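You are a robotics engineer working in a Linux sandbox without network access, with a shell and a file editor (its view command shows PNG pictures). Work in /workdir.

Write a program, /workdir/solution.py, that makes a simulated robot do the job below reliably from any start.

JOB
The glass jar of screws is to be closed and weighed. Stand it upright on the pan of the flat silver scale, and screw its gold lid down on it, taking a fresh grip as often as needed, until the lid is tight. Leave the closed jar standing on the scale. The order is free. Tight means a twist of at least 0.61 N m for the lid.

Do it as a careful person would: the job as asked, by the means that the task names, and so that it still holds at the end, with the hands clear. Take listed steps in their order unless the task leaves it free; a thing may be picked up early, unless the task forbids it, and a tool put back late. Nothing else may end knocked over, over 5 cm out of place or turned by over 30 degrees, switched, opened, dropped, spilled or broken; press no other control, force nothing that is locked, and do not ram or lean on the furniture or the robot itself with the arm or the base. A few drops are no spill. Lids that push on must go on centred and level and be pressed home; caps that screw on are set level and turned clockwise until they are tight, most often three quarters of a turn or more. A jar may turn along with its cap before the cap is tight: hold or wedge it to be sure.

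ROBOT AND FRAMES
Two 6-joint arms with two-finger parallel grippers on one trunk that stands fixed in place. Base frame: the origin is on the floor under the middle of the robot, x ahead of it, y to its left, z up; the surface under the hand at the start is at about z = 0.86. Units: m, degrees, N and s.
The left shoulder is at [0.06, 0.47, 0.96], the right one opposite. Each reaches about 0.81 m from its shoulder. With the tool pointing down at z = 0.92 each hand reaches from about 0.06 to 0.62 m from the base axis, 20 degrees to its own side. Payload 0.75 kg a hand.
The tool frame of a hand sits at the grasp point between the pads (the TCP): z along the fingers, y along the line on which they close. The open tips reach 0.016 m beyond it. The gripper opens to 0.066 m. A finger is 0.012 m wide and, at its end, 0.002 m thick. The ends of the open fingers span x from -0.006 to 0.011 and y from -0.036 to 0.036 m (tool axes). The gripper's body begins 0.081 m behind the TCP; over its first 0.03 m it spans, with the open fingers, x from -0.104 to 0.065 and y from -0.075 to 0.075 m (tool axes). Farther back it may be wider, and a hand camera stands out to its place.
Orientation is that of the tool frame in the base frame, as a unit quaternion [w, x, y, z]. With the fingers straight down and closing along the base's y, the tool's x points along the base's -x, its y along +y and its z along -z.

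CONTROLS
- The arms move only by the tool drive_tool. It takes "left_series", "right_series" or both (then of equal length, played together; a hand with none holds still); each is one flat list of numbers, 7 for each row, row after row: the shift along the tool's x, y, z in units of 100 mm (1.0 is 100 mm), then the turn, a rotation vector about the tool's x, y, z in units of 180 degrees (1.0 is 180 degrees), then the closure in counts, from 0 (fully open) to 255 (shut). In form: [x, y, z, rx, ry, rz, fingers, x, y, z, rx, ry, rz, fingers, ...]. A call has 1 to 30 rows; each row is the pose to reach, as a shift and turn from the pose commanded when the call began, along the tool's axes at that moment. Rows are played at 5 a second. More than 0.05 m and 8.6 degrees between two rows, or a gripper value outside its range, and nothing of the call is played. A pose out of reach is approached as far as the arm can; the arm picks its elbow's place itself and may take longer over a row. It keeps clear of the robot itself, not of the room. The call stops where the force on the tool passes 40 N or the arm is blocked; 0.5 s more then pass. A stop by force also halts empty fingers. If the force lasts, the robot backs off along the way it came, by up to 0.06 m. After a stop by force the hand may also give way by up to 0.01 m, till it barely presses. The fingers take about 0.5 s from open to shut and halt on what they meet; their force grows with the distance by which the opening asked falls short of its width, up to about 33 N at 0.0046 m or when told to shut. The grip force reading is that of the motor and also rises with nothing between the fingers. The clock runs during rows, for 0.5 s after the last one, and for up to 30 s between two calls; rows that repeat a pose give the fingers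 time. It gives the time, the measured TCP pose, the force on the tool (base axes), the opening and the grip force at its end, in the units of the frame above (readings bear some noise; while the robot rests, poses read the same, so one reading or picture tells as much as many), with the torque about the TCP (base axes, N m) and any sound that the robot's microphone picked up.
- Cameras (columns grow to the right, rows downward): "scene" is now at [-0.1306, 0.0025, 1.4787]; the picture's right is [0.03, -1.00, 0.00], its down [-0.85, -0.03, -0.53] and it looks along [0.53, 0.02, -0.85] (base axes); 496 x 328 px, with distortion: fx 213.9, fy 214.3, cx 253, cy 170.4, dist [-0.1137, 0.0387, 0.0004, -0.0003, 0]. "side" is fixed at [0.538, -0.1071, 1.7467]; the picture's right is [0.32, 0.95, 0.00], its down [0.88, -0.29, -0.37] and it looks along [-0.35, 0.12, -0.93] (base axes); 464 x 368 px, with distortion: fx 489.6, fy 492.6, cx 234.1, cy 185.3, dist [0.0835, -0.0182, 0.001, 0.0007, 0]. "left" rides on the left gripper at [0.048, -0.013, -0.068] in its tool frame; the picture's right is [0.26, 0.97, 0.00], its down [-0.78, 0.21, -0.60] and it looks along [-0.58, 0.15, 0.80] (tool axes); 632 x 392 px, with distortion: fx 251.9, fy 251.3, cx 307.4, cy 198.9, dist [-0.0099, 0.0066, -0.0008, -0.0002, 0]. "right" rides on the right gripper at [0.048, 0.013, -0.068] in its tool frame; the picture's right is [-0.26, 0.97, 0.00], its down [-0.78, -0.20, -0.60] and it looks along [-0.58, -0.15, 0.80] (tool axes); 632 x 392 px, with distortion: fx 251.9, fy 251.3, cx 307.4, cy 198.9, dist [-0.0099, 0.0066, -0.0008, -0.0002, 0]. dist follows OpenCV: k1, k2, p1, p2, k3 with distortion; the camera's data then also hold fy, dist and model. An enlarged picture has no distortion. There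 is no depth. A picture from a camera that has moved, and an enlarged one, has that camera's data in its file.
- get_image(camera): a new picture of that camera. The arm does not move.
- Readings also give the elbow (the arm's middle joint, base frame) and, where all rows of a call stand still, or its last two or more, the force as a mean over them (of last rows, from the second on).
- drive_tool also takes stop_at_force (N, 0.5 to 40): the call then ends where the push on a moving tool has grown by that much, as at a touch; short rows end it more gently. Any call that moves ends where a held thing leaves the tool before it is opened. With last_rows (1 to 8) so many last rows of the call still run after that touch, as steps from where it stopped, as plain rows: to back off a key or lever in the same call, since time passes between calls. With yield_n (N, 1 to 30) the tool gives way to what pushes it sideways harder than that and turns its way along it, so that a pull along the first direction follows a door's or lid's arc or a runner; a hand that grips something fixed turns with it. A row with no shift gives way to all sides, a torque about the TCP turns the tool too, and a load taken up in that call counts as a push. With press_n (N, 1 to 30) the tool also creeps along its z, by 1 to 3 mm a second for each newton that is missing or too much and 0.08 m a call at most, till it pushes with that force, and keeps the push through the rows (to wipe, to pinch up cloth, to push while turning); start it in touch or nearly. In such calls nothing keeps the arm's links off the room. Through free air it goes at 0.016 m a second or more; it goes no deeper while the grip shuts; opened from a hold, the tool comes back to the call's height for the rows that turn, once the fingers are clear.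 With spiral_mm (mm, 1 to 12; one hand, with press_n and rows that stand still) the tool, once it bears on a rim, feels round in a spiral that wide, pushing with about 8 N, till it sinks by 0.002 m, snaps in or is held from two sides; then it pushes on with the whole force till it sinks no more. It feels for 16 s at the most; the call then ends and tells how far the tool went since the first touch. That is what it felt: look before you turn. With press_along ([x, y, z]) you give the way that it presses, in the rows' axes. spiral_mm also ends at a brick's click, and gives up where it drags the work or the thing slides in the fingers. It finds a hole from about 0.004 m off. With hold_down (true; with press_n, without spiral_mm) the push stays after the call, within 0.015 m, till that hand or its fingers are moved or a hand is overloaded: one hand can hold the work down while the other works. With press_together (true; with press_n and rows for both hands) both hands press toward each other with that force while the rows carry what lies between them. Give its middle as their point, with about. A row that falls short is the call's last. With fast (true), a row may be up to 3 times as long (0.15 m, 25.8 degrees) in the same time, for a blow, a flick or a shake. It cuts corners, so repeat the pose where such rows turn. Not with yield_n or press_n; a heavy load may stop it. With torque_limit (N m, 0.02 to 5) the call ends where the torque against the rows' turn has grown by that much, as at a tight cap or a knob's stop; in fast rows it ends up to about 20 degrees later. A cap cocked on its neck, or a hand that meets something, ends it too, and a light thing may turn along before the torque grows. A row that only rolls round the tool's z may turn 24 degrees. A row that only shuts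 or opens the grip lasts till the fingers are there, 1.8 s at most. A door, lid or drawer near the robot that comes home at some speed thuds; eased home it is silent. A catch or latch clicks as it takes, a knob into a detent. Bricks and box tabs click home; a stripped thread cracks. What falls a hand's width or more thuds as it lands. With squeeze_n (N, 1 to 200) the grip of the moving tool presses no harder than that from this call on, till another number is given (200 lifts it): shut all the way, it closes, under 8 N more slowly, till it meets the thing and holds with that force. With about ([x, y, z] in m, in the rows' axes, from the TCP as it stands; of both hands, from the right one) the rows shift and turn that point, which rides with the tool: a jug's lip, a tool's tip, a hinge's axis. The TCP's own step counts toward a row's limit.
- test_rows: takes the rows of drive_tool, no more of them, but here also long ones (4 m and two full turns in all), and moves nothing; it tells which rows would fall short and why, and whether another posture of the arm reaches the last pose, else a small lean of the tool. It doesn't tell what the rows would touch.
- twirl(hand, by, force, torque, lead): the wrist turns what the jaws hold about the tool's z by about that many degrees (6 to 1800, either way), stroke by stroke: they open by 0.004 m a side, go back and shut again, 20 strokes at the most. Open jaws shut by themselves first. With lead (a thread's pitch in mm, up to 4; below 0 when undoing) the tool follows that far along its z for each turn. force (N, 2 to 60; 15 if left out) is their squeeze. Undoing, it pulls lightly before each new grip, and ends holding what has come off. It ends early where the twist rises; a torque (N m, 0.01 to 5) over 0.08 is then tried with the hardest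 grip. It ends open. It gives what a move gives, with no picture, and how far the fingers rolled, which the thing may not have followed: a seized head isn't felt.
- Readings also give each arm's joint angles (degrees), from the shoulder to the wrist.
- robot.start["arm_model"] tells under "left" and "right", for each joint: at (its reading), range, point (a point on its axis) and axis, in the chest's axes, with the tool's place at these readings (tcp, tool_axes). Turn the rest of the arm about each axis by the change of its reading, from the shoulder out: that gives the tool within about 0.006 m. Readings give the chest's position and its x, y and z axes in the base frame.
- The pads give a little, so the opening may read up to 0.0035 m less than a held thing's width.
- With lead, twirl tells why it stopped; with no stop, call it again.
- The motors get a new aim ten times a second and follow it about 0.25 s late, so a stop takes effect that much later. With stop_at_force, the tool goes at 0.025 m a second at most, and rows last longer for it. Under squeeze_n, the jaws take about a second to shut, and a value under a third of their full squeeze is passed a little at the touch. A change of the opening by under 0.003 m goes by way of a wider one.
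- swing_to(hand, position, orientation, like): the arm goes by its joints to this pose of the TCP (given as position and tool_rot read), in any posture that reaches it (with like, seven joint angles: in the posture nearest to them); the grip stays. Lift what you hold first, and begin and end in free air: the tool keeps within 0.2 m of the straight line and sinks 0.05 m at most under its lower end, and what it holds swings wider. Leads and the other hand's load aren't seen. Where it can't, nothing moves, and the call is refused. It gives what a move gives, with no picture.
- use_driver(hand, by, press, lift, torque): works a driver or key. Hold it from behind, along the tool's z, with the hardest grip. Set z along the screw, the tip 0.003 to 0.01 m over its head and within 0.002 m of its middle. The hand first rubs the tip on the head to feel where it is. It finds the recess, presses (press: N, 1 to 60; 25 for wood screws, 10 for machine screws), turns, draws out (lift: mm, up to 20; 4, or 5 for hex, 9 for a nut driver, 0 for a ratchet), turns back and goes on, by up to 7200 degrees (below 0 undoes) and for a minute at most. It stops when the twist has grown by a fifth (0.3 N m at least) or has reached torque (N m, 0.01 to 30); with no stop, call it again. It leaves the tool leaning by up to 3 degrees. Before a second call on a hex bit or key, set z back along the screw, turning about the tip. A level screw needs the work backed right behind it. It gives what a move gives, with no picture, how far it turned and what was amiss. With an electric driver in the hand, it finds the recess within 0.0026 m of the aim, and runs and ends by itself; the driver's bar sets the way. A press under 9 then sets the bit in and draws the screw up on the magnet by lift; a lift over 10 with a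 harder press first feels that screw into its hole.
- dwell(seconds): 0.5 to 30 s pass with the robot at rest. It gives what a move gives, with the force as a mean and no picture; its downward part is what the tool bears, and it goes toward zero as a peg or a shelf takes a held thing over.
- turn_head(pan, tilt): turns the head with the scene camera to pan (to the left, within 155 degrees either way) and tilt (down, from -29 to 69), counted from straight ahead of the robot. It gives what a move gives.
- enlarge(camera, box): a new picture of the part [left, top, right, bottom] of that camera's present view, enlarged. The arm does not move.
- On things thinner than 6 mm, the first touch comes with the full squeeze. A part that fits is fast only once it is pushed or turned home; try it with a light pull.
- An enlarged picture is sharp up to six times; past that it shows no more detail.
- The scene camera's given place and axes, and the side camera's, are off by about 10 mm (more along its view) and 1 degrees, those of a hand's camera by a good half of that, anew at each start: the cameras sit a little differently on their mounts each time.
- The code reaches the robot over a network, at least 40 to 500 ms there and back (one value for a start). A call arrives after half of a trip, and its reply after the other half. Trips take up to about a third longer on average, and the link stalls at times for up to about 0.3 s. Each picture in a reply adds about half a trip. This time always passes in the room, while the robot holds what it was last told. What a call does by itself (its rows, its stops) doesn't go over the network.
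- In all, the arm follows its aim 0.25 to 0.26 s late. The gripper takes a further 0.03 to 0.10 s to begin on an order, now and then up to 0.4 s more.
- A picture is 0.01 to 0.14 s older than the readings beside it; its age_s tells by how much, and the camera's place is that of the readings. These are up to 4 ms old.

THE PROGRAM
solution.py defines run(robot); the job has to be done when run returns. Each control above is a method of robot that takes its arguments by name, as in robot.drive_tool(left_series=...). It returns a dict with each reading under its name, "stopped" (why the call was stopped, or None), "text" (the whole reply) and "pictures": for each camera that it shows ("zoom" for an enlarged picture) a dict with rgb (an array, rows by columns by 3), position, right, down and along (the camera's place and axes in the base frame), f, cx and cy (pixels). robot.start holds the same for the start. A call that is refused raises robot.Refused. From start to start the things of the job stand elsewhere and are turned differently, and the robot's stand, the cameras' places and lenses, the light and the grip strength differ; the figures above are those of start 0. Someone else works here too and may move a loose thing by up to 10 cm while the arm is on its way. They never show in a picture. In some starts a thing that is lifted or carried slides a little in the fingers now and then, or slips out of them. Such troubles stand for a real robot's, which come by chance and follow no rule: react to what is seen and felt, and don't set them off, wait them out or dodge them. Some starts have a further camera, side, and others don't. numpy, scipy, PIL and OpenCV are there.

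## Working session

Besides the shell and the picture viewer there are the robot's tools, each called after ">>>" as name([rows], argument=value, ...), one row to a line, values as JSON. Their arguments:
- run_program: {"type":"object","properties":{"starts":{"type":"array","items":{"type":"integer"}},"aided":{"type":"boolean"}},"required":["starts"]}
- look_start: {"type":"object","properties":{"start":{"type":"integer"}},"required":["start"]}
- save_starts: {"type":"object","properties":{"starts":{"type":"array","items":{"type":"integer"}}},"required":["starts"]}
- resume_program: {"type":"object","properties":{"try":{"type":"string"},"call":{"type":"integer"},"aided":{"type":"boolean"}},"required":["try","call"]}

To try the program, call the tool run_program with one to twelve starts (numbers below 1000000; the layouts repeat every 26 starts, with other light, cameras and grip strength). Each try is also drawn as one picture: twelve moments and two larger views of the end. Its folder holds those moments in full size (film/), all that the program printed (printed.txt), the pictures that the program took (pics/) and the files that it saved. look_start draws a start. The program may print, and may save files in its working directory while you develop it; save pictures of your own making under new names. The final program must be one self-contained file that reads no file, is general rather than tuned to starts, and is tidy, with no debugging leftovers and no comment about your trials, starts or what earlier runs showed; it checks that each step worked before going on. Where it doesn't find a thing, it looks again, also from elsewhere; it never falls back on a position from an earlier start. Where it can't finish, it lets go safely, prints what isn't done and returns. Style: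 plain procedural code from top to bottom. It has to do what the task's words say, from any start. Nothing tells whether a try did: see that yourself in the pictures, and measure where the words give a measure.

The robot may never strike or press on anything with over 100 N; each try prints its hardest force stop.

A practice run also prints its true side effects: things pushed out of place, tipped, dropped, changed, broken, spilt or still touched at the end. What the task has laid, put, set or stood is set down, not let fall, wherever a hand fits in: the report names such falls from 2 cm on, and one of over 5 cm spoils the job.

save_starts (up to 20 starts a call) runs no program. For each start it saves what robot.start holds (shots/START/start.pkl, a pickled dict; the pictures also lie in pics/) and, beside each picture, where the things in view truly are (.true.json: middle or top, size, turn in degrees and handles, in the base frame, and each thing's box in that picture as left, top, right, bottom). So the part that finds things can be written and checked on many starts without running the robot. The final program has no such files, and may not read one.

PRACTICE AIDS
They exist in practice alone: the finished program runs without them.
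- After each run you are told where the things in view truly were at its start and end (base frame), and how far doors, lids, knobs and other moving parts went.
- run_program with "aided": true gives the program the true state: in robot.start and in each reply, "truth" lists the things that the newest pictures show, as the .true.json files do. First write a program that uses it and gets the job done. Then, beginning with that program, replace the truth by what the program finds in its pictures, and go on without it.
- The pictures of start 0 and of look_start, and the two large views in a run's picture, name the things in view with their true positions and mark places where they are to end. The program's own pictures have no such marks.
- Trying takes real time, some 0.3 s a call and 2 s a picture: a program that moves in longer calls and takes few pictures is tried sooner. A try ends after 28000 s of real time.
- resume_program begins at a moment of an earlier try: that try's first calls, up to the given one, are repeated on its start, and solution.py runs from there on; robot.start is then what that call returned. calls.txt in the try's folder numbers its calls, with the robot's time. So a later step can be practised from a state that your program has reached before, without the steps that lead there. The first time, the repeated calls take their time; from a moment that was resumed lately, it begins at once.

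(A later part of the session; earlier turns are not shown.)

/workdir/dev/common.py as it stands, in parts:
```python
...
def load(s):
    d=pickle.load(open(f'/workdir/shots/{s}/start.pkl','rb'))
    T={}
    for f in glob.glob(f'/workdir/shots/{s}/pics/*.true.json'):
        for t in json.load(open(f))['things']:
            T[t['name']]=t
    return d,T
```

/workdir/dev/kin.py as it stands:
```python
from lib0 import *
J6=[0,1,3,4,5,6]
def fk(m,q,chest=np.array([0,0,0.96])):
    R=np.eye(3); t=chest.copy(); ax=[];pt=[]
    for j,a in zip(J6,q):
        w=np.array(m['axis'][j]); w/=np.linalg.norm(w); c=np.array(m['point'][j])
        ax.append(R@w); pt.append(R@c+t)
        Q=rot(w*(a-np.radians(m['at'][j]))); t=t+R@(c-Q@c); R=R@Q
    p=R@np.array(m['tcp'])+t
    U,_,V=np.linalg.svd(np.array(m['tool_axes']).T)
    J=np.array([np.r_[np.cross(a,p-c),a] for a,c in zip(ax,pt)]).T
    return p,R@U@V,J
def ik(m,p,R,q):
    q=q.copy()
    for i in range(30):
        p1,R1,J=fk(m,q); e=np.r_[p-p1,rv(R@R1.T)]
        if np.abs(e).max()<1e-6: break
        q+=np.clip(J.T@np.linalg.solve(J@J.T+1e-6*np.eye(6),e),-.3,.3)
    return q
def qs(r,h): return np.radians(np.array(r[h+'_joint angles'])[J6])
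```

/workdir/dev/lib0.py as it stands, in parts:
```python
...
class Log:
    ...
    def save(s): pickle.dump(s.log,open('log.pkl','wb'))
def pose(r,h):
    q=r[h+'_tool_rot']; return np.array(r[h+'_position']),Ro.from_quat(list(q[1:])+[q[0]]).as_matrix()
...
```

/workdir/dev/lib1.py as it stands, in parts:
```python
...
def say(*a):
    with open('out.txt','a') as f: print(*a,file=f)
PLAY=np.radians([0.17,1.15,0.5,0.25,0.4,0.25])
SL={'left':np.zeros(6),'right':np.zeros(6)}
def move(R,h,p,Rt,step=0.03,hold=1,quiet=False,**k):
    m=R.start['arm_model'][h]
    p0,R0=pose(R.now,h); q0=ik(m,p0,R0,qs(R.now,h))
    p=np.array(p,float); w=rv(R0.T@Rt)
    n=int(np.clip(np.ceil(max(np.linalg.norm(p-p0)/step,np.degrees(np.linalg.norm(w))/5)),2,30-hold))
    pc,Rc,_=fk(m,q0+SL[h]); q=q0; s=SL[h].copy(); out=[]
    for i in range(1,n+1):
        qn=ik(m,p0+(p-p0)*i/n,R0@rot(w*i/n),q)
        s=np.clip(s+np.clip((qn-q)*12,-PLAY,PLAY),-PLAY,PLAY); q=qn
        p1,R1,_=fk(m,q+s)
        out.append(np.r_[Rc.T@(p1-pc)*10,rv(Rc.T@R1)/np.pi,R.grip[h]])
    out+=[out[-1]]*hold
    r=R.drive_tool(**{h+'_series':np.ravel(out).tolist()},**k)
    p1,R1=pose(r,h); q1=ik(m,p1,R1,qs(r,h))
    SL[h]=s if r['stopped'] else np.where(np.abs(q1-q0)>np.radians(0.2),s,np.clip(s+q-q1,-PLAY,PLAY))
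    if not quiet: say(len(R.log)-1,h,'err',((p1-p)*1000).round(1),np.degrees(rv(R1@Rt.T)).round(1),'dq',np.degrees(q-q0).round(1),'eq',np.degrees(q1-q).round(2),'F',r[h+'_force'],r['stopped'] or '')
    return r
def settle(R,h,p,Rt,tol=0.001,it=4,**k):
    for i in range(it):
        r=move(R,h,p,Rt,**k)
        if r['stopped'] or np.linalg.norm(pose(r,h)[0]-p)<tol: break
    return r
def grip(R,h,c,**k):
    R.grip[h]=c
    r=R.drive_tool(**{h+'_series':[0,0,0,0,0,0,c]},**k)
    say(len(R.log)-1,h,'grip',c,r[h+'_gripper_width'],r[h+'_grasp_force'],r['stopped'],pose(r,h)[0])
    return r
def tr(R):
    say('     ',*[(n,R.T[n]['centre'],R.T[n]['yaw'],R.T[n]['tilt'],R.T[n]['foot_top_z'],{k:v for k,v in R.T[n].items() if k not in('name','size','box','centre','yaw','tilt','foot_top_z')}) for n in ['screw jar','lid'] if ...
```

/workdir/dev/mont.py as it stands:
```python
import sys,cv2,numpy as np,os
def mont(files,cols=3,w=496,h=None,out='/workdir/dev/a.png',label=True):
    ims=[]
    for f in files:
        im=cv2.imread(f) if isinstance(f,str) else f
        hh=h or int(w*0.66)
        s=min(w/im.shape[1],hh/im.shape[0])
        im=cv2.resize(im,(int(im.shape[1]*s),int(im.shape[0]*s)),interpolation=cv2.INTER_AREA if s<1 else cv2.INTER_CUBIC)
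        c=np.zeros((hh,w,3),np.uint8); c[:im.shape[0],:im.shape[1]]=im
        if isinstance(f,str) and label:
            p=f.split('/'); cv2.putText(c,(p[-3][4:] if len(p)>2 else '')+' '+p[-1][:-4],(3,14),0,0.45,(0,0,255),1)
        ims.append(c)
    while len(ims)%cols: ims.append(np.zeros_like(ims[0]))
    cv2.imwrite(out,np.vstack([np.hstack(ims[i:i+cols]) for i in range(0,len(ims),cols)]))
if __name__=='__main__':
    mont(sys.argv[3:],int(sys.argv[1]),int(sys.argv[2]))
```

View /workdir/dev/a.png

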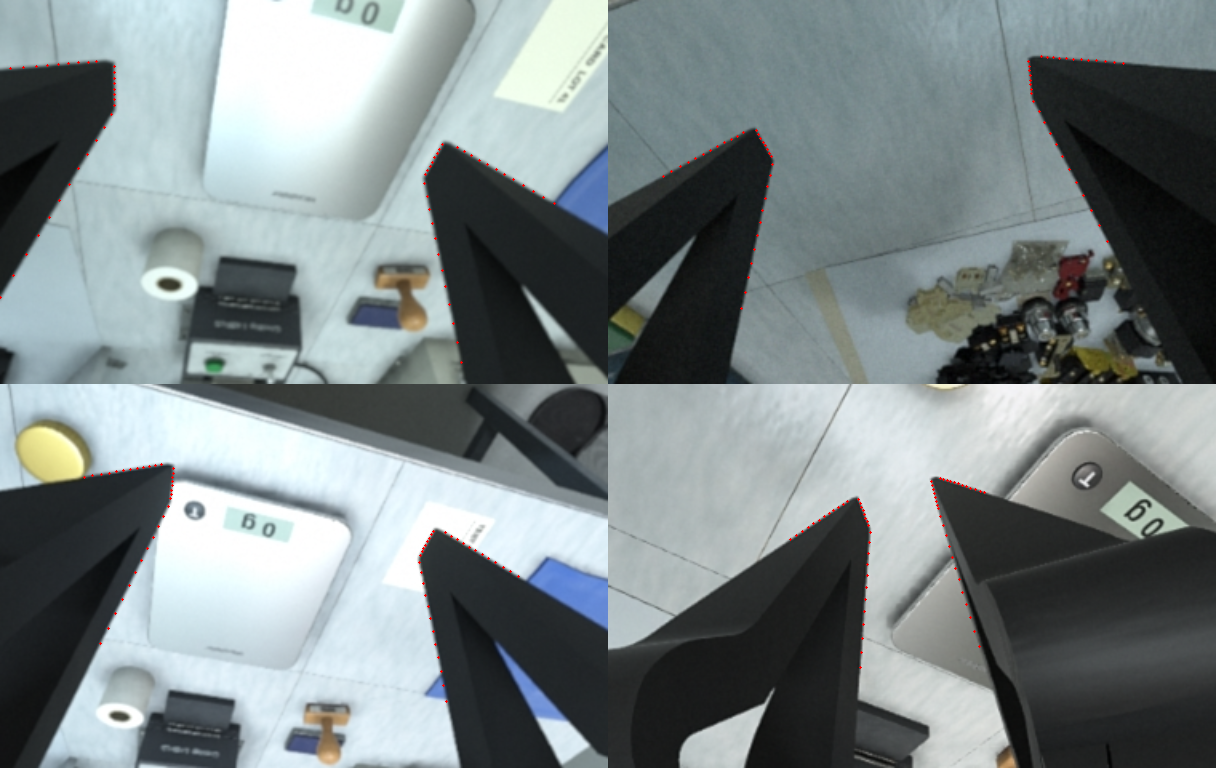

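```bash
cd /workdir/dev; rm -f a.png; cat > vis.py <<'E'
from lib1 import *
from scipy.ndimage import map_coordinates
def unit(v): return v/np.linalg.norm(v,axis=-1,keepdims=True)
def nominal(h):
    s=1 if h=='left' else -1
    U,_,V=np.linalg.svd(np.array([[0.256*s,-0.7756,-0.577],[0.9667,0.2053*s,0.153*s],[0,-0.5969,0.8023]]))
    return U@V,np.array([0.0475,-0.0126*s,-0.0678])
def proj(c,R,t,P):
    d=(P-t)@R; x=d[...,0]/d[...,2]; y=d[...,1]/d[...,2]; k1,k2,p1,p2,k3=c.get('dist',np.zeros(5)); r=x*x+y*y; g=1+r*(k1+r*(k2+r*k3))
    return np.stack([c['cx']+c['f']*(x*g+2*p1*x*y+p2*(r+2*x*x)),c['cy']+c.get('fy',c['f'])*(y*g+p1*(r+2*y*y)+2*p2*x*y)],-1)
def samp(g,S): return map_coordinates(g,[S[...,1],S[...,0]],order=1,mode='nearest')
EDGES=[((0.0080,0.0025,0.0145),(0.0122,0.0109,-0.0055),12),((-0.001,0.0,0.016),(0.007,0.0,0.016),8),((-0.0146,0.0034,-0.0195),(-0.0024,0.0,0.0145),12)]
def segs(w):
    P=[];T=[]
    for s in(-1,1):
        for a,b,n in EDGES:
            P.append((np.linspace(a,b,n)+[0,w/2,0])*[1,s,1]); T+=[(P[-1][-1]-P[-1][0])*s]*n
    return np.vstack(P),np.array(T)
def edges(g,u,n,rng):
    o=np.arange(-rng-1,rng+1.1,.25); pr=samp(g,u[:,None]+o[None,:,None]*n[:,None])
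    gr=pr[:,8:]-pr[:,:-8]; k=gr.argmax(1); i=np.arange(len(u))
    return u+o[k+4][:,None]*n, gr[i,k]*((k>0)&(k<gr.shape[1]-1))
def gn(f,x,sig,w,sc,x0=None):
    x0=np.zeros(len(x)) if x0 is None else x0
    for it in range(4):
        r=f(x); J=np.array([(f(x+d*1e-5)-r)/1e-5 for d in np.eye(len(x))]).T; W=w/(1+(r/sc)**2)
        H=J.T@(J*W[:,None])+np.diag(1/sig**2)
        x=x-np.linalg.solve(H,J.T@(W*r)+(x-x0)/sig**2)
    return x,f(x),H
def calib(c,h,w):
    R0,t0=nominal(h); P,T=segs(w); u=proj(c,R0,t0,P); t=unit(proj(c,R0,t0,P+T*.01)-u); n=np.c_[t[:,1],-t[:,0]]
    g=cv2.GaussianBlur(c['rgb'].astype(np.float32).mean(2),(0,0),0.7); b=cv2.GaussianBlur(np.clip(g,35,75),(0,0),1.5)
    G=np.mgrid[-12:13,-12:13,-20:21:2].reshape(3,-1).T*0.001@R0.T
    U=proj(c,R0,t0,P[None]-G[:,None]); x=np.r_[G[(samp(b,U+3*n)-samp(b,U-3*n)).sum(1).argmax()],0,0,0]
    for rng in(5,3,2):
        at=lambda x:proj(c,R0@rot(x[3:]),t0+x[:3],P)
        e,s=edges(g,at(x),n,rng); x,r,H=gn(lambda x:((at(x)-e)*n).sum(1),x,np.r_[[0.02]*3,[0.02]*3],(s>15)*1.,rng/5)
    return R0@rot(x[3:]),t0+x[:3],((s>15)&(np.abs(r)<.6)).mean()
def white(c):
    a=c['rgb'].reshape(-1,3).astype(float); m=a.mean(1); a=a[(m>70)&(a.max(1)<245)]; return np.median(a/a.mean(1,keepdims=True),0)
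def gold(c,wb):
    a=cv2.GaussianBlur(c['rgb'].astype(np.float32),(0,0),0.8)/np.float32(wb)
    return (np.minimum(a[...,0],a[...,1]*1.15)-a[...,2])/(a.mean(2)+100)
def hull(c,R,t,ctr,ax,rad,ht,N=90):
    e1=unit(np.cross(ax,[0.3,0.9,0.1])); a=np.linspace(0,2*np.pi,120,endpoint=False)[:,None]; cir=rad*(np.cos(a)*e1+np.sin(a)*np.cross(ax,e1))
    P=np.vstack([cir+ax*ht/2,cir-ax*ht/2]); u=proj(c,R,t,ctr+P); k=cv2.convexHull(u.astype(np.float32),returnPoints=False)[:,0]; k=np.r_[k,k[0]]
    d=np.diff(u[k],axis=0); L=np.r_[0,np.cumsum(np.linalg.norm(d,axis=1))]; s=np.linspace(0,L[-1],N,endpoint=False)
    Q=np.array([np.interp(s,L,P[k,j]) for j in range(3)]).T; d=unit(d[np.searchsorted(L,s,'right')-1])
    return Q,np.c_[d[:,1],-d[:,0]]
def fit(c,g,R,t,ctr,ax,rad,ht,sig,rngs=(0.008,0.004,0.002,0.001,0.001),dbg=None):
    x=np.zeros(6); ctr=np.array(ctr,float); ax=np.array(ax,float)
    for rg in rngs:
        A=rot(x[3:]); Q,n=hull(c,R,t,ctr+x[:3],A@ax,rad,ht); Q=Q@A
        at=lambda x:proj(c,R,t,ctr+x[:3]+Q@rot(x[3:]).T)
        rng=max(2,rg*c['f']/((ctr-t)@R[:,2])); e,s=edges(-g,at(x),n,rng); w=np.clip(s/0.05-0.4,0,1)
        x,r,H=gn(lambda x:((at(x)-e)*n).sum(1),x,np.array(sig),w,rng/5)
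    ok=(w>.3)&(np.abs(r)<rng/2.5)
    if dbg is not None: dbg.append((c['rgb'],at(x),e,ok))
    return ctr+x[:3],rot(x[3:])@ax,ok.mean(),np.abs(r[ok]).mean() if ok.any() else 9
def show(dbg,cols=6,S=260,out='/workdir/dev/a.png'):
    ims=[]
    for rgb,u,e,ok in dbg:
        m=(u.max(0)+u.min(0))/2; k=S/(np.ptp(u,axis=0).max()*1.35); M=np.array([[k,0,S/2-k*m[0]],[0,k,S/2-k*m[1]]])
        im=cv2.warpAffine(rgb[:,:,::-1],M,(S,S),flags=cv2.INTER_CUBIC)
        for a,o in zip(u,ok): cv2.circle(im,tuple(np.round((M[:,:2]@a+M[:,2])*16).astype(int)),10,(255,0,0) if o else (0,0,255),-1,cv2.LINE_AA,4)
        cv2.putText(im,str(len(ims)),(2,14),0,.5,(0,0,255)); ims.append(im)
    while len(ims)%cols: ims.append(ims[0]*0)
    cv2.imwrite(out,np.vstack([np.hstack(ims[i:i+cols]) for i in range(0,len(ims),cols)]))
E
cat > an2.py <<'E'
from vis import *
np.set_printoptions(precision=1)
dbg=[]
for run in ['004_start0','004_start2']:
    L=pickle.load(open(f'../runs/{run}/log.pkl','rb')); s=L[0][2]; T={t['name']:t for t in s['truth']}
    C={h:calib(s['pictures'][h],h,s[h+'_gripper_width']) for h in SH}; WB={h:white(s['pictures'][h]) for h in SH}
    for i,(n,k,r) in enumerate(L):
        if 'clock' in r: now=r
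        if n=='get_image' and k['camera'] in SH and i not in (28,30,32,34,98,102):
            h=k['camera']; c=r['pictures'][h]; p,R=pose(now,h); g=gold(c,WB[h])
            if i<60: P=np.r_[T['lid']['centre'][:2],0.8675]; o=fit(c,g,R@C[h][0],p+R@C[h][1],P,[0,0,1],0.0255,0.014,[.05]*3+[.01]*3,(0.02,.01,.004,.002,.001),dbg if run[-1]=='0' else None)
            else: P=np.r_[T['screw jar']['centre'][:2],0.939]; o=fit(c,g,R@C[h][0],p+R@C[h][1],P,[0,0,1],0.0255,0.0015,[.05]*3+[.3]*3,(.012,.008,.004,.002,.001),dbg)
            print(i,h,'yaw',round(np.degrees(np.arctan2(-R[0,1],R[1,1]))),'z',p[2],'err',(o[0]-P)*1000,'axis',np.degrees(o[1][:2]),'ok %.2f r %.2f'%o[2:])
show(dbg,8,200)
E
python3 an2.py
```

```text
10 right yaw 90 z 1.0297 err [ 1.7 11.4 -7.2] axis [-0. -0.] ok 0.97 r 0.31
14 right yaw 45 z 1.0299 err [ 3.2  9.6 -1.7] axis [-0.  -0.1] ok 0.98 r 0.21
18 right yaw 0 z 1.0266 err [ 3.1  8.7 -3.1] axis [-0.  0.] ok 1.00 r 0.21
22 right yaw -45 z 1.0296 err [ 2.7  7.3 -6.5] axis [0.  0.1] ok 1.00 r 0.21
26 right yaw 45 z 1.0305 err [ 3.   9.9 -1.8] axis [-0.  -0.1] ok 0.96 r 0.22
38 right yaw 60 z 0.9593 err [ 1.5  7.2 -4.4] axis [ 0.  -0.1] ok 0.76 r 0.26
42 right yaw 60 z 0.9162 err [ 0.5  6.  -4. ] axis [-0.1 -0. ] ok 0.94 r 0.21
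78 right yaw 90 z 1.0026 err [ 1.  6. -3.] axis [-1.3  0.4] ok 0.99 r 0.27
81 right yaw 45 z 1.0008 err [ 1.6  5.4 -4.5] axis [-2.6  1. ] ok 0.96 r 0.25
84 right yaw 0 z 1.0035 err [ 1.7  4.7 -4.9] axis [-2.7  0.2] ok 1.00 r 0.17
87 right yaw -45 z 1.0013 err [ 1.2  4.2 -3.9] axis [-1.2 -1.1] ok 0.97 r 0.20
90 right yaw -90 z 0.9966 err [ 0.2  4.1 -3. ] axis [-0.2 -2.8] ok 0.90 r 0.26
93 right yaw -130 z 0.9987 err [-0.7  4.2 -5.1] axis [1.9 0.3] ok 0.99 r 0.20
106 left yaw -68 z 0.9582 err [-33.3  86.   -3. ] axis [ 4.4 17.2] ok 0.12 r 0.19
110 left yaw -68 z 0.9385 err [-52.8  72.2 -13.8] axis [-2.8  5.2] ok 0.07 r 0.22
10 right yaw 90 z 1.0273 err [ 3.4 -1.3 -2.2] axis [-0.  -0.2] ok 0.96 r 0.35
14 right yaw 45 z 1.027 err [ 4.  -2.1  0.3] axis [ 0. -0.] ok 0.96 r 0.21
18 right yaw 0 z 1.0339 err [ 4.1 -3.1 -1.5] axis [-0.  0.] ok 0.98 r 0.22
22 right yaw -45 z 1.0324 err [ 3.2 -4.2 -2.3] axis [0.  0.1] ok 0.94 r 0.25
26 right yaw 45 z 1.0347 err [ 4.1 -2.4  0.6] axis [-0. -0.] ok 0.99 r 0.24
38 right yaw 60 z 0.9598 err [ 4.1 -0.5 -1.7] axis [ 0.  -0.1] ok 0.67 r 0.20
42 right yaw 60 z 0.9194 err [ 3.1 -0.5 -0.2] axis [-0.1  0. ] ok 0.92 r 0.24
78 right yaw 90 z 1.001 err [ 2.4 -1.3 -2.9] axis [-0.4  1.3] ok 1.00 r 0.26
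81 right yaw 45 z 1.001 err [ 2.9 -1.7 -4. ] axis [-2.1  0.7] ok 0.98 r 0.19
84 right yaw 0 z 1.002 err [ 3.  -2.5 -3.4] axis [-1.6 -0.4] ok 1.00 r 0.21
87 right yaw -45 z 1.0038 err [ 2.  -2.6 -2. ] axis [-0.4 -1.1] ok 0.96 r 0.24
90 right yaw -90 z 1.0006 err [ 1.6 -2.6 -1.7] axis [ 1.1 -1.8] ok 1.00 r 0.21
93 right yaw -129 z 0.9974 err [ 1.2 -2.4 -2.9] axis [ 3.4 -0.2] ok 1.00 r 0.18
106 left yaw -63 z 0.9603 err [17.1 15.  -2.3] axis [10.5  1. ] ok 0.08 r 0.28
110 left yaw -63 z 0.9384 err [ -4.6 -17.    2.3] axis [1.5 0.4] ok 0.34 r 0.22
```

View /workdir/dev/a.png

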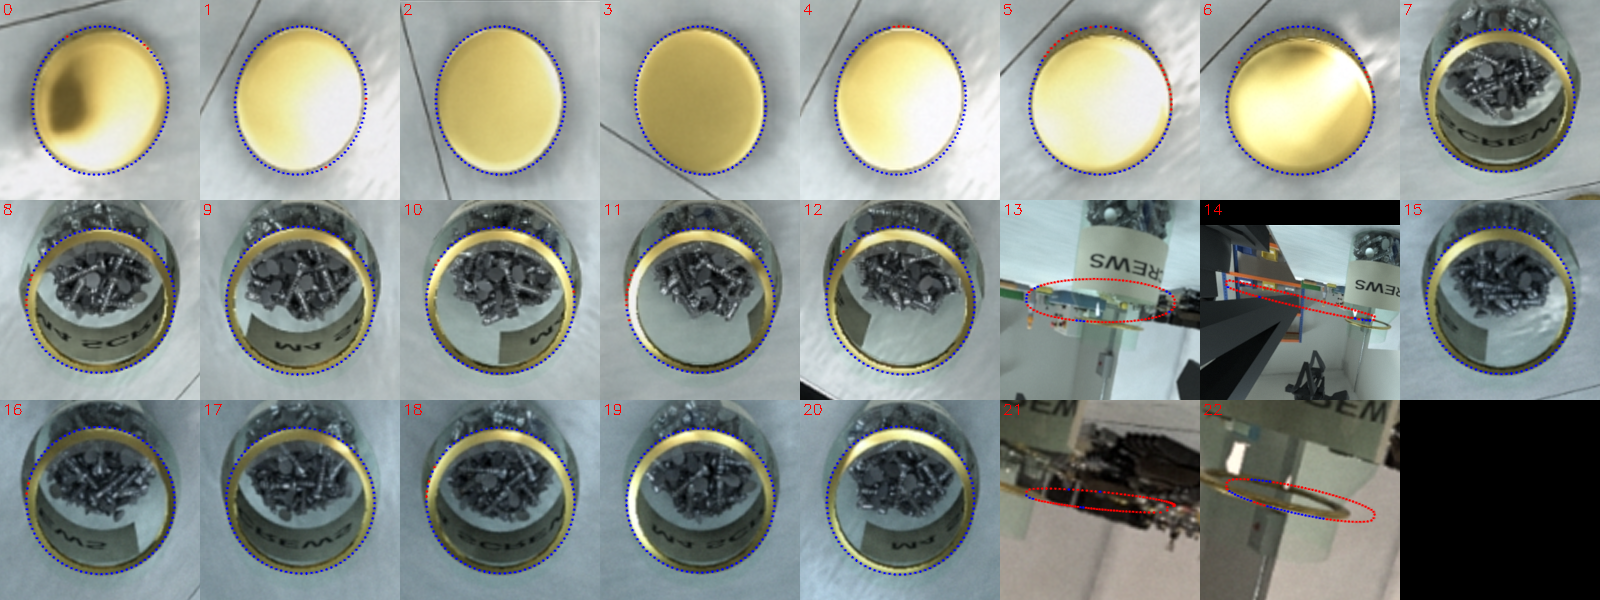

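```bash
cd /workdir/dev; cat >> vis.py <<'E'
def seek(c,g,R,t,ctr,ax,rad,ht,span,depth):
    Q,n=hull(c,R,t,ctr,ax,rad,ht,48); v=unit(ctr-t); a=unit(np.cross(v,R[:,1])); B=np.array([a,np.cross(v,a),v])
    G=np.mgrid[-span:span+1e-6:0.001,-span:span+1e-6:0.001,-depth:depth+1e-6:0.004].reshape(3,-1).T@B
    d=n*max(1.5,0.001*c['f']/((ctr-t)@R[:,2])); U=proj(c,R,t,ctr+G[:,None]+Q)
    s=np.clip(samp(g,U-d)-samp(g,U+d),-.08,.08).mean(1)
    return ctr+G[s.argmax()],s.max()/.08
CAL={};WB={};DBG=[]
UP=np.array([0,0,1.])
RING=(0.0255,0.0015);LID=(0.0255,0.014)
def setup(R):
    for h in SH:
        c=R.start['pictures'][h]; CAL[h]=calib(c,h,R.start[h+'_gripper_width']); WB[h]=white(c)
def zoomh(R,h,P,rad):
    p,Rt=pose(R.now,h); Rc,t=Rt@CAL[h][0],p+Rt@CAL[h][1]; c=R.start['pictures'][h]
    u=proj(c,Rc,t,np.array(P)); s=rad*c['f']/((P-t)@Rc[:,2])
    box=np.clip(np.r_[u-s,u+s],0,[632,392,632,392]).astype(int).tolist()
    return R.enlarge(camera=h,box=box)['pictures']['zoom'],Rc,t
def zoomf(R,cam,P,rad):
    c=[r['pictures'][cam] for n,k,r in R.log if cam in r['pictures']][-1]
    Rc=np.c_[c['right'],c['down'],c['along']]; t=c['position']; H,W=c['rgb'].shape[:2]
    u=proj(c,Rc,t,np.array(P)); s=rad*c['f']/((P-t)@Rc[:,2])
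    return R.enlarge(camera=cam,box=np.clip(np.r_[u-s,u+s],0,[W,H,W,H]).astype(int).tolist())
def look(R,h,P,shape,ax=UP,tilt=0.1,span=0.02):
    c,Rc,t=zoomh(R,h,P,0.03+span); g=gold(c,WB[h])
    P1,s=seek(c,g,Rc,t,np.array(P),ax,*shape,span,0.016)
    o=fit(c,g,Rc,t,P1,ax,*shape,[.05]*3+[tilt]*3,(.002,.0015,.001,.001),DBG)
    say(len(R.log)-1,'look',h,o[0].round(4),'ax',np.degrees(o[1][:2]).round(1),'seek %.2f ok %.2f r %.2f'%(s,*o[2:]))
    return o[0],o[1]
E
python3 - <<'E'
s=open('lib1.py').read()
s=s.replace("PLAY=np.radians([0.17,1.15,0.5,0.25,0.4,0.25])","PL={h:np.radians([0.12,0.8,0.4,0.12,0.22,0.2]) for h in SH}")
s=s.replace("    m=R.start['arm_model'][h]\n","    m=R.start['arm_model'][h]; PLAY=PL[h]\n")
s=s.replace("    SL[h]=s if","""    if not r['stopped'] and np.abs(q-q0)[:3].max()<np.radians(6):
        rev=(np.abs(s-SL[h])>PLAY)*np.array([1,1,1,0,1,0]); PL[h]=np.clip(PLAY-rev*(q1-q)*np.sign(s-SL[h])*0.35,np.radians(.03),np.radians([.3,1.5,.8,.3,.6,.4])); s=s/PLAY*PL[h]; PLAY=PL[h]
    SL[h]=s if""")
s=s.replace("'dq',np.degrees(q-q0).round(1),'eq',np.degrees(q1-q).round(2),","'pl',np.degrees(PLAY)[[0,1,2,4]].round(2),")
open('lib1.py','w').write(s)
E
cat > ../solution.py <<'E'
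import sys; sys.path.insert(0,'/workdir/dev')
from vis import *
def run(robot):
    R=Log(robot)
    try: main(R)
    finally: R.save(); show(DBG,6,240,'dbg.png')
def align(ax): return rot(np.cross(UP,ax))
def main(R):
    setup(R)
    move(R,'left',[0.28,0.3,1.1],ori(-30))
    R.turn_head(pan=-10,tilt=50); R.get_image(camera='scene')
    lid=np.r_[R.T['lid']['centre'][:2],0.8675]; ring=np.r_[R.T['screw jar']['centre'][:2],0.939]
    a=az('left',ring); u=Rz(a)[:,0]
    move(R,'right',ring+[0,0,0.05],ori(a+45)); rr,ax=look(R,'right',ring,RING); rr,ax=look(R,'right',rr,RING,span=0.004)
    move(R,'right',ring+[0,0,0.08],ori(a+45))
    O=ori(70)
    move(R,'right',lid+[0,0,0.14],O)
    move(R,'right',lid+[0,0,0.06],O); l,_=look(R,'right',lid,LID,tilt=0.005)
    settle(R,'right',l+[0,0,0.035]-O[:,0]*0.002,O); l,_=look(R,'right',l,LID,tilt=0.005,span=0.005)
    settle(R,'right',l+[0,0,0.0125]-O[:,0]*0.002,O); l,_=look(R,'right',l,LID,tilt=0.1,span=0.005)
    grip(R,'right',255); tr(R)
    p,Rt=pose(R.now,'right'); inh=Rt.T@(l-p); say('in hand',inh)
    move(R,'right',l+[0,0,0.15],O)
    p,Rt=pose(R.now,'right'); l,lax=look(R,'right',p+Rt@inh,LID,span=0.005); inh=Rt.T@(l-p); say('in hand',inh,Rt.T@lax); tr(R)
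    move(R,'right',ring+u*0.1+[0,0,0.08],ori(a+45))
    OL=ori(a,15)
    move(R,'left',ring-u*0.1+[0,0,0.1],ori(a,20))
    move(R,'left',ring-u*0.06+[0,0,0.01],OL); rl,ax=look(R,'left',ring,RING)
    OL=align(ax)@ori(a,15)
    settle(R,'left',rl+[0,0,0.01]-u*0.005,OL); rl,ax=look(R,'left',rl,RING,ax,span=0.006)
    OL=align(ax)@ori(a,15)
    settle(R,'left',rl+ax*0.003-u*0.005,OL); rl,ax=look(R,'left',rl,RING,ax,span=0.006)
    settle(R,'left',rl-ax*0.022-u*0.005,OL,step=0.008); look(R,'left',rl,RING,ax,span=0.006); tr(R)
    grip(R,'left',255); R.get_image(camera='left'); tr(R)
    O=ori(a+45)
    settle(R,'right',rr+[0,0,0.05]-O@inh,O); R.get_image(camera='right'); R.get_image(camera='left'); tr(R)
    settle(R,'right',rr+[0,0,0.028]-O@inh,O); R.get_image(camera='right'); R.get_image(camera='left'); zoomf(R,'scene',ring+[0,0,.03],0.1); tr(R)
E
```

```text
(no output)
```

>>> run_program(starts=[2], aided=true)

```text
start 2: the program ran to its end; ended at 60 s after 55 calls; force stops 0; side effects: screw jar is still touched; screw jar/cap is still touched; picture: runs/007_start2/film.png
truly, at the start (base frame, m): screw jar middle [0.372, -0.142, 0.906], turned 29.0 degrees; kitchen scale pan top [0.418, 0.15, 0.878], turned -90.0 degrees; kitchen scale tare button middle [0.314, 0.095, 0.879], slid to -0.0 (shut 0.0, open 0.002); lid middle [0.3, -0.02, 0.867], turned -90.0 degrees; kitchen scale middle [0.4, 0.15, 0.869], turned -90.0 degrees; test card middle [0.31, 0.325, 0.86], turned 0.0 degrees; label roll middle [0.6, 0.05, 0.886], turned -90.0 degrees; short rail clamp middle [0.595, -0.353, 0.866], turned -81.0 degrees; relay socket middle [0.618, -0.305, 0.869], turned -89.0 degrees; relay socket middle [0.637, -0.312, 0.885], turned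 -50.0 degrees; long rail clamp middle [0.593, -0.38, 0.866], turned -90.0 degrees; relay socket middle [0.632, -0.373, 0.885], turned -70.0 degrees; relay socket middle [0.667, -0.313, 0.897], turned -106.0 degrees; relay socket middle [0.63, -0.369, 0.869], turned -67.0 degrees
truly, at the end (base frame, m): screw jar middle [0.375, -0.141, 0.91], turned 30.0 degrees; kitchen scale pan top [0.418, 0.15, 0.878], turned -90.0 degrees; lid middle [0.371, -0.142, 0.965], turned -177.0 degrees; kitchen scale middle [0.4, 0.15, 0.869], turned -90.0 degrees; label roll middle [0.6, 0.05, 0.886], turned -90.0 degrees; relay socket middle [0.618, -0.305, 0.869], turned -89.0 degrees; short rail clamp middle [0.595, -0.353, 0.866], turned -81.0 degrees; relay socket middle [0.637, -0.312, 0.885], turned -50.0 degrees; long rail clamp middle [0.593, -0.38, 0.866], turned -90.0 degrees; relay socket middle [0.668, -0.304, 0.869], turned -89.0 degrees; relay socket middle [0.667, -0.313, 0.897], turned -106.0 degrees; relay socket middle [0.63, -0.369, 0.869], turned -67.0 degrees; relay socket middle [0.632, -0.373, 0.885], turned -70.0 degrees; relay socket middle [0.644, -0.389, 0.899], turned 117.0 degrees; grey terminal block with a red wire middle [0.594, -0.449, 0.864], turned -90.0 degrees; grey push button middle [0.716, -0.322, 0.877], turned -49.0 degrees
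truly, parts that move: kitchen scale tare button slides from 0 (shut) to 2 (open) mm: -0 at the start, -0 to -0 on the way, -0 at the end; print key slides from 0 (shut) to 4 (open) mm: -0 at the start, -0 to -0 on the way, -0 at the end; grey push button cap slides from 0 (shut) to 5 (open) mm: -0 at the start, -0 to -0 on the way, -0 at the end
```

```bash
cd /workdir; d=$(ls -d runs/* | tail -1); cut -c1-170 $d/out.txt; python3 dev/mont.py 5 320 $(ls $d/pics/*.png | grep -v /000_ | tail -n +3)
```

```text
1 left err [0.6 2.4 1.2] [-0.6  0.  -0.1] pl [0.12 0.8  0.4  0.22] F [10.5, -8.8, 9.8] 
4 right err [-0.9  2.9 -2. ] [-0.5  0.3  0.2] pl [0.12 0.8  0.4  0.22] F [-12.6, -11.8, -3.9] 
5 look right [ 0.3747 -0.1444  0.9368] ax [-0.1 -0. ] seek 1.00 ok 1.00 r 0.28
6 look right [ 0.3746 -0.1444  0.937 ] ax [0.1 0.2] seek 1.00 ok 1.00 r 0.30
7 right err [ 1.5 -1.4 -4.3] [-0.4  0.2  0. ] pl [0.12 0.93 0.4  0.29] F [-1.5, -0.1, -8.1] 
8 right err [-0.3 -1.6  1.5] [-0.2 -0.3 -0.2] pl [0.12 0.93 0.4  0.29] F [-11.2, -22.8, -8.3] 
9 right err [ 2.4 -0.8  0.9] [ 0.6 -0.1  0.2] pl [0.12 0.93 0.4  0.29] F [1.3, 5.1, 6.7] 
10 look right [ 0.3029 -0.0205  0.8674] ax [-0.1 -0. ] seek 1.00 ok 0.96 r 0.38
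11 right err [-0.   1.  -1.4] [-0.4 -0.2 -0.4] pl [0.05 0.93 0.4  0.29] F [0.5, 0.5, 4.4] 
12 right err [-1.9  1.  -2.6] [-0.   0.3  0.4] pl [0.11 1.01 0.4  0.29] F [11.7, 21.9, 0.4] 
13 right err [-0.  -0.2  0.8] [-0.4 -0.   0. ] pl [0.11 1.01 0.22 0.05] F [3.3, 7.3, -4.9] 
14 look right [ 0.3025 -0.0203  0.8679] ax [-0.2  0. ] seek 1.00 ok 0.90 r 0.42
15 right err [0.5 2.9 2.8] [ 0.4  0.2 -0.1] pl [0.11 0.94 0.54 0.2 ] F [1.7, 4.0, 7.0] 
16 right err [ 0.  -1.9 -2.7] [-0.2  0.1 -0. ] pl [0.15 0.95 0.54 0.2 ] F [11.9, 20.8, -1.6] 
17 right err [-0.2  0.3  0.9] [-0.2 -0.4  0. ] pl [0.15 0.95 0.51 0.16] F [1.2, 0.8, -6.7] 
18 right err [-0.2  0.6  1.3] [0.2 0.1 0. ] pl [0.13 0.95 0.57 0.21] F [6.2, 12.1, 0.4] 
19 look right [ 0.302  -0.0201  0.8681] ax [-1.  -0.6] seek 1.00 ok 0.88 r 0.51
20 right grip 255 0.0492 32.8 None [ 0.3029 -0.0184  0.8809]
      ('screw jar', [0.372, -0.142, 0.906], 29.0, 0, [0.86, 0.953], {}) ('lid', [0.3, -0.02, 0.868], -90.0, 0, [0.86, 0.875], {})
in hand [0.0019 0.0002 0.0128]
21 right err [ 1.  -0.2  3.2] [ 0.2 -0.3  0. ] pl [0.13 0.95 0.57 0.21] F [-5.7, -11.6, -10.0] 
22 look right [ 0.3028 -0.0222  1.0086] ax [0.2 0.2] seek 0.99 ok 0.89 r 0.64
in hand [ 0.0019 -0.0004  0.0127] [-0.0098 -0.0051 -0.9999]
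      ('screw jar', [0.372, -0.142, 0.906], 29.0, 0, [0.86, 0.953], {}) ('lid', [0.299, -0.022, 1.008], -90.0, 0, [1.0, 1.015], {})
23 right err [-1.8 -0.7 -2. ] [ 0.8  0.6 -0.1] pl [0.13 0.95 0.57 0.21] F [13.4, 9.3, 3.6] 
24 left err [-3.4 22.4 -4. ] [4.2 3.6 1.6] pl [0.12 0.8  0.4  0.22] F [-3.9, 14.4, -0.7] 
25 left err [-21.1  56.8  85.5] [8.6 5.9 1.6] pl [0.12 0.8  0.4  0.22] F [-4.9, 15.2, -0.9] 
26 look left [ 0.3652 -0.1548  0.9411] ax [-2.4 -0.5] seek 0.96 ok 1.00 r 0.34
27 left err [-38.6 117.7  81.5] [8.4 8.1 1.6] pl [0.12 0.8  0.4  0.22] F [-4.5, 14.6, 0.4] 
28 left err [-0.2 -4.5 -3.8] [-0.   0.1  0.1] pl [0.12 0.8  0.4  0.22] F [-8.6, 18.0, 4.3] 
29 left err [-1.4 -0.5 -7.4] [ 0.4  0.7 -0. ] pl [0.16 1.01 0.4  0.22] F [8.8, -20.8, -7.5] 
30 left err [0.7 1.7 0.6] [ 0.2 -0.1 -0.2] pl [0.16 1.01 0.4  0.22] F [8.6, -21.0, -5.6] 
31 look left [ 0.3591 -0.1536  0.9393] ax [-2.4 -0.1] seek 0.99 ok 0.90 r 0.40
32 left err [-0.1  0.3  5.4] [-0.3 -0.3  0.1] pl [0.14 1.2  0.4  0.22] F [3.2, -2.6, 4.7] 
33 left err [-0.8  0.1 -0.7] [-0.   0.1  0. ] pl [0.17 1.2  0.45 0.22] F [-8.5, 15.9, 3.3] 
34 left err [-0.  -0.1 -1.5] [-0.1  0.  -0. ] pl [0.17 1.2  0.45 0.31] F [-10.4, 18.5, 5.0] 
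35 left err [ 1.7  0.4 -1.8] [0.3 0.  0.2] pl [0.17 1.26 0.45 0.31] F [-1.0, -0.4, -9.1] 
36 look left [ 0.3583 -0.1537  0.9399] ax [-3.   0.4] seek 0.92 ok 0.86 r 0.43
37 left err [-1.7 -0.9 -1. ] [-0.1  0.1 -0.1] pl [0.11 1.21 0.45 0.22] F [2.3, -1.7, 5.0] 
38 left err [-0.3  0.1 -3. ] [ 0.3  0.2 -0.3] pl [0.08 1.28 0.45 0.15] F [0.0, -1.8, -6.4] 
39 left err [ 0.9  0.3 -0.2] [ 0.1 -0.   0. ] pl [0.11 1.28 0.45 0.2 ] F [4.2, -9.3, -6.7] 
40 look left [ 0.3566 -0.1538  0.9396] ax [-2.8  0.2] seek 1.00 ok 0.91 r 0.43
      ('screw jar', [0.372, -0.142, 0.906], 29.0, 0, [0.86, 0.953], {}) ('lid', [0.411, -0.23, 1.007], -178.0, 2, [0.999, 1.016], {})
41 left grip 255 0.0584 32.5 None [ 0.3578 -0.1494  0.9193]
      ('screw jar', [0.374, -0.141, 0.908], 30.0, 0, [0.861, 0.955], {}) ('lid', [0.411, -0.23, 1.007], -178.0, 2, [0.999, 1.016], {})
43 right err [ 1.   1.7 -0.4] [-0.5 -0.2  0. ] pl [0.13 0.95 0.57 0.21] F [-13.0, -13.8, -6.6] 
44 right err [-2.1 -1.8 -3.5] [-0.5  0.7  0. ] pl [0.13 0.97 0.37 0.21] F [13.4, 16.1, 3.9] 
45 right err [ 0.2 -1.7 -0.1] [-0.1 -0.2  0. ] pl [0.14 0.97 0.51 0.21] F [0.8, -0.4, -6.6] 
46 right err [-0.4  0.3  0.4] [ 0.2  0.1 -0.1] pl [0.14 1.01 0.51 0.24] F [-12.4, -14.1, -6.4] 
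      ('screw jar', [0.375, -0.141, 0.909], 30.0, 1, [0.862, 0.956], {}) ('lid', [0.371, -0.142, 0.988], -177.0, 1, [0.98, 0.996], {})
49 right err [ 0.4  0.3 -1.7] [0. 0. 0.] pl [0.14 1.01 0.47 0.15] F [2.7, 3.7, 8.0] 
50 right err [1.2 0.  2.5] [-0.2 -0.1  0. ] pl [0.14 1.08 0.21 0.03] F [6.4, 7.3, -2.4] 
51 right err [0.3 1.  0.5] [ 0.1 -0.1  0. ] pl [0.14 1.08 0.27 0.03] F [13.3, 12.1, 2.4] 
52 right err [-0.6  0.2 -1.1] [0. 0. 0.] pl [0.17 1.08 0.27 0.11] F [13.5, 15.5, 2.4] 
      ('screw jar', [0.375, -0.141, 0.91], 30.0, 1, [0.863, 0.957], {}) ('lid', [0.371, -0.142, 0.965], -177.0, 1, [0.957, 0.972], {})
```

View /workdir/dev/a.png

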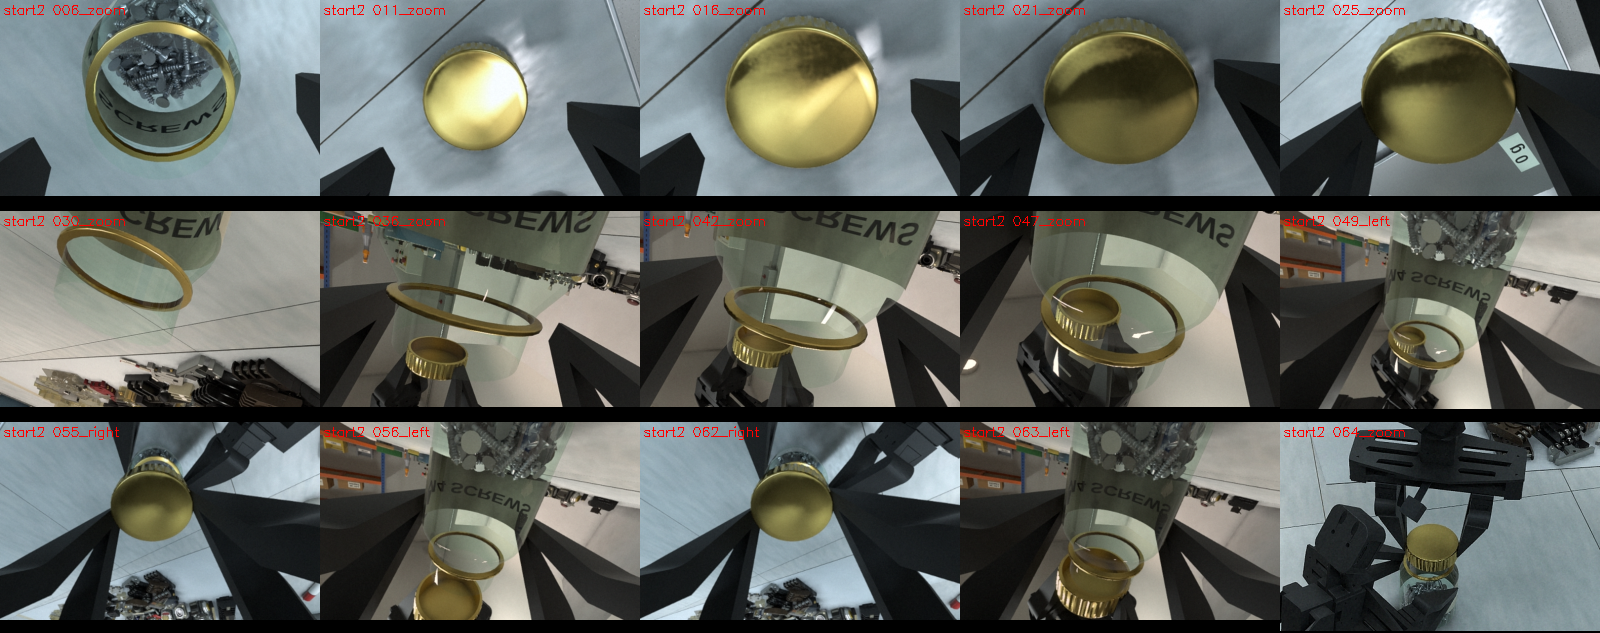

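```bash
cd /workdir/dev; cat > txt.py <<'E'
import pickle,sys,re
L=pickle.load(open(sys.argv[1]+'/log.pkl','rb'))
for i in map(int,sys.argv[2:]):
    n,k,r=L[i]; print(i,n,[l for l in r['text'].split('\n') if not re.match(r'(left_|right_|chest|head|clock)',l) or 'joint ang' in l])
E
python3 txt.py ../runs/007_start2 24 25 27 28
python3 - <<'E'
s=open('lib1.py').read()
s+='''
import re
def note(R,h='right'):
    r=R.now; p,Rt=pose(r,h)
    say(len(R.log)-1,R.log[-1][0],'t',r['clock'],p,'roll',r[h+'_joint angles'][6],'w',r['left_gripper_width'],r['right_gripper_width'],'F',r[h+'_force'],'M',r[h+'_ft_torque'],'LM',r['left_ft_torque'][2],[l for l in r['text'].split('\\n') if not re.match(r'(left_|right_|chest|head|clock|\\w+ joints allow)',l)])
def tr(R):
    say('     ',*[(n[-3:],R.T[n]['centre'],R.T[n]['yaw'],R.T[n]['tilt'],*R.T[n]['foot_top_z'],*[(k,v) for k,v in R.T[n].items() if k not in('name','size','box','centre','yaw','tilt','foot_top_z')]) for n in ['screw jar','lid'] if n in R.T])
'''
open('lib1.py','w').write(s)
E
cat > ../solution.py <<'E'
import sys; sys.path.insert(0,'/workdir/dev')
from vis import *
def run(robot):
    R=Log(robot)
    try: main(R)
    finally: R.save()
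def main(R):
    R.start=pickle.load(open('/workdir/runs/007_start2/log.pkl','rb'))[0][2]
    R.grip={'left':255,'right':255}
    R.get_image(camera='scene');tr(R)
    p,Rt=pose(R.now,'left'); R.drive_tool(left_series=list(Rt.T@[0,0,-.25])+[0,0,0,255]); note(R,'left'); tr(R)
    R.drive_tool(right_series=[0,0,0,0,0,0,255]*15,press_n=5); note(R); tr(R)
    R.get_image(camera='left')
    R.drive_tool(right_series=[0,0,0,0,0,0,255]*10,press_n=8,spiral_mm=5); note(R); tr(R)
    R.get_image(camera='left')
    for k in range(7):
        R.drive_tool(right_series=sum([[0,0,0,0,0,i*7.5/180,255] for i in range(1,13)],[]),press_n=4,torque_limit=0.8); note(R); tr(R)
        R.get_image(camera='left'); zoomf(R,'scene',np.array([.372,-.142,.98]),.1)
        if R.now['stopped']: break
        grip(R,'right',0); tr(R)
        R.drive_tool(right_series=sum([[0,0,0,0,0,-i*15/180,0] for i in range(1,7)],[])); note(R)
        grip(R,'right',255); tr(R)
E
```

```text
24 drive_tool ['left_joint angles: [62.4, 10.2, 0.0, 104.2, -24.4, 1.1, 25.9]', "left hand out of reach, approached as far as the arm can: row 16 (row 16: the arm can't take that pose from this posture; short by 0.023 m and 5.0 degrees)", 'right_joint angles: [33.3, 13.6, 0.0, 80.3, 1.1, 86.1, 51.3]', "left joints allow a turn about the tool's z of: [310.0, -200.0]"]
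25 drive_tool ['left_joint angles: [62.4, 10.5, 0.0, 103.9, -25.2, 1.1, 26.7]', "left hand out of reach, approached as far as the arm can: row 1 (row 1: the arm can't take that pose from this posture; short by 0.024 m and 3.0 degrees)", 'right_joint angles: [33.3, 13.6, 0.0, 80.3, 1.1, 86.1, 51.3]', "left joints allow a turn about the tool's z of: [320.0, -200.0]"]
27 drive_tool ['left_joint angles: [62.4, 10.8, 0.0, 103.8, -25.2, 0.9, 26.3]', "left hand out of reach, approached as far as the arm can: row 1 (row 1: the arm can't take that pose from this posture; short by 0.024 m and 2.0 degrees)", 'right_joint angles: [33.3, 13.6, 0.0, 80.4, 1.1, 86.1, 51.3]', "left joints allow a turn about the tool's z of: [350.0, -350.0]"]
28 drive_tool ['left_joint angles: [64.9, 41.0, 0.0, 79.2, 9.0, -16.0, -10.3]', 'right_joint angles: [33.3, 13.5, 0.0, 80.4, 1.1, 86.1, 51.3]', "left joints allow a turn about the tool's z of: [160.0, -180.0]"]
```

>>> resume_program(try="007_start2", call=55, aided=true)

```text
start 2: the program ran to its end; ended at 107 s after 33 calls; force stops 0; side effects: screw jar is still touched; picture: runs/008_start2/film.png
truly, at the start (base frame, m): screw jar middle [0.372, -0.142, 0.906], turned 29.0 degrees; kitchen scale pan top [0.418, 0.15, 0.878], turned -90.0 degrees; kitchen scale tare button middle [0.314, 0.095, 0.879], slid to -0.0 (shut 0.0, open 0.002); lid middle [0.3, -0.02, 0.867], turned -90.0 degrees; kitchen scale middle [0.4, 0.15, 0.869], turned -90.0 degrees; test card middle [0.31, 0.325, 0.86], turned 0.0 degrees; label roll middle [0.6, 0.05, 0.886], turned -90.0 degrees; short rail clamp middle [0.595, -0.353, 0.866], turned -81.0 degrees; relay socket middle [0.618, -0.305, 0.869], turned -89.0 degrees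; relay socket middle [0.637, -0.312, 0.885], turned -50.0 degrees; long rail clamp middle [0.593, -0.38, 0.866], turned -90.0 degrees; relay socket middle [0.632, -0.373, 0.885], turned -70.0 degrees; relay socket middle [0.667, -0.313, 0.897], turned -106.0 degrees; relay socket middle [0.63, -0.369, 0.869], turned -67.0 degrees
truly, at the end (base frame, m): screw jar middle [0.38, -0.129, 0.909], turned 24.0 degrees; kitchen scale pan top [0.418, 0.15, 0.878], turned -90.0 degrees; lid middle [0.379, -0.124, 0.951], turned -164.0 degrees; relay socket middle [0.618, -0.305, 0.869], turned -89.0 degrees; label roll middle [0.6, 0.05, 0.886], turned -90.0 degrees; kitchen scale middle [0.4, 0.15, 0.869], turned -90.0 degrees; short rail clamp middle [0.595, -0.353, 0.866], turned -81.0 degrees; relay socket middle [0.637, -0.312, 0.885], turned -50.0 degrees; long rail clamp middle [0.593, -0.38, 0.866], turned -90.0 degrees; relay socket middle [0.667, -0.313, 0.897], turned -106.0 degrees; relay socket middle [0.668, -0.304, 0.869], turned -89.0 degrees; relay socket middle [0.63, -0.369, 0.869], turned -67.0 degrees; relay socket middle [0.632, -0.373, 0.885], turned -70.0 degrees; grey terminal block with a red wire middle [0.594, -0.449, 0.864], turned -90.0 degrees; grey push button middle [0.716, -0.322, 0.877], turned -49.0 degrees; smoked plug-in relay middle [0.658, -0.406, 0.874], turned -62.0 degrees
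truly, parts that move: kitchen scale tare button slides from 0 (shut) to 2 (open) mm: -0 at the start, -0 to -0 on the way, -0 at the end; print key slides from 0 (shut) to 4 (open) mm: -0 at the start, -0 to -0 on the way, -0 at the end; grey push button cap slides from 0 (shut) to 5 (open) mm: -0 at the start, -0 to -0 on the way, -0 at the end
```

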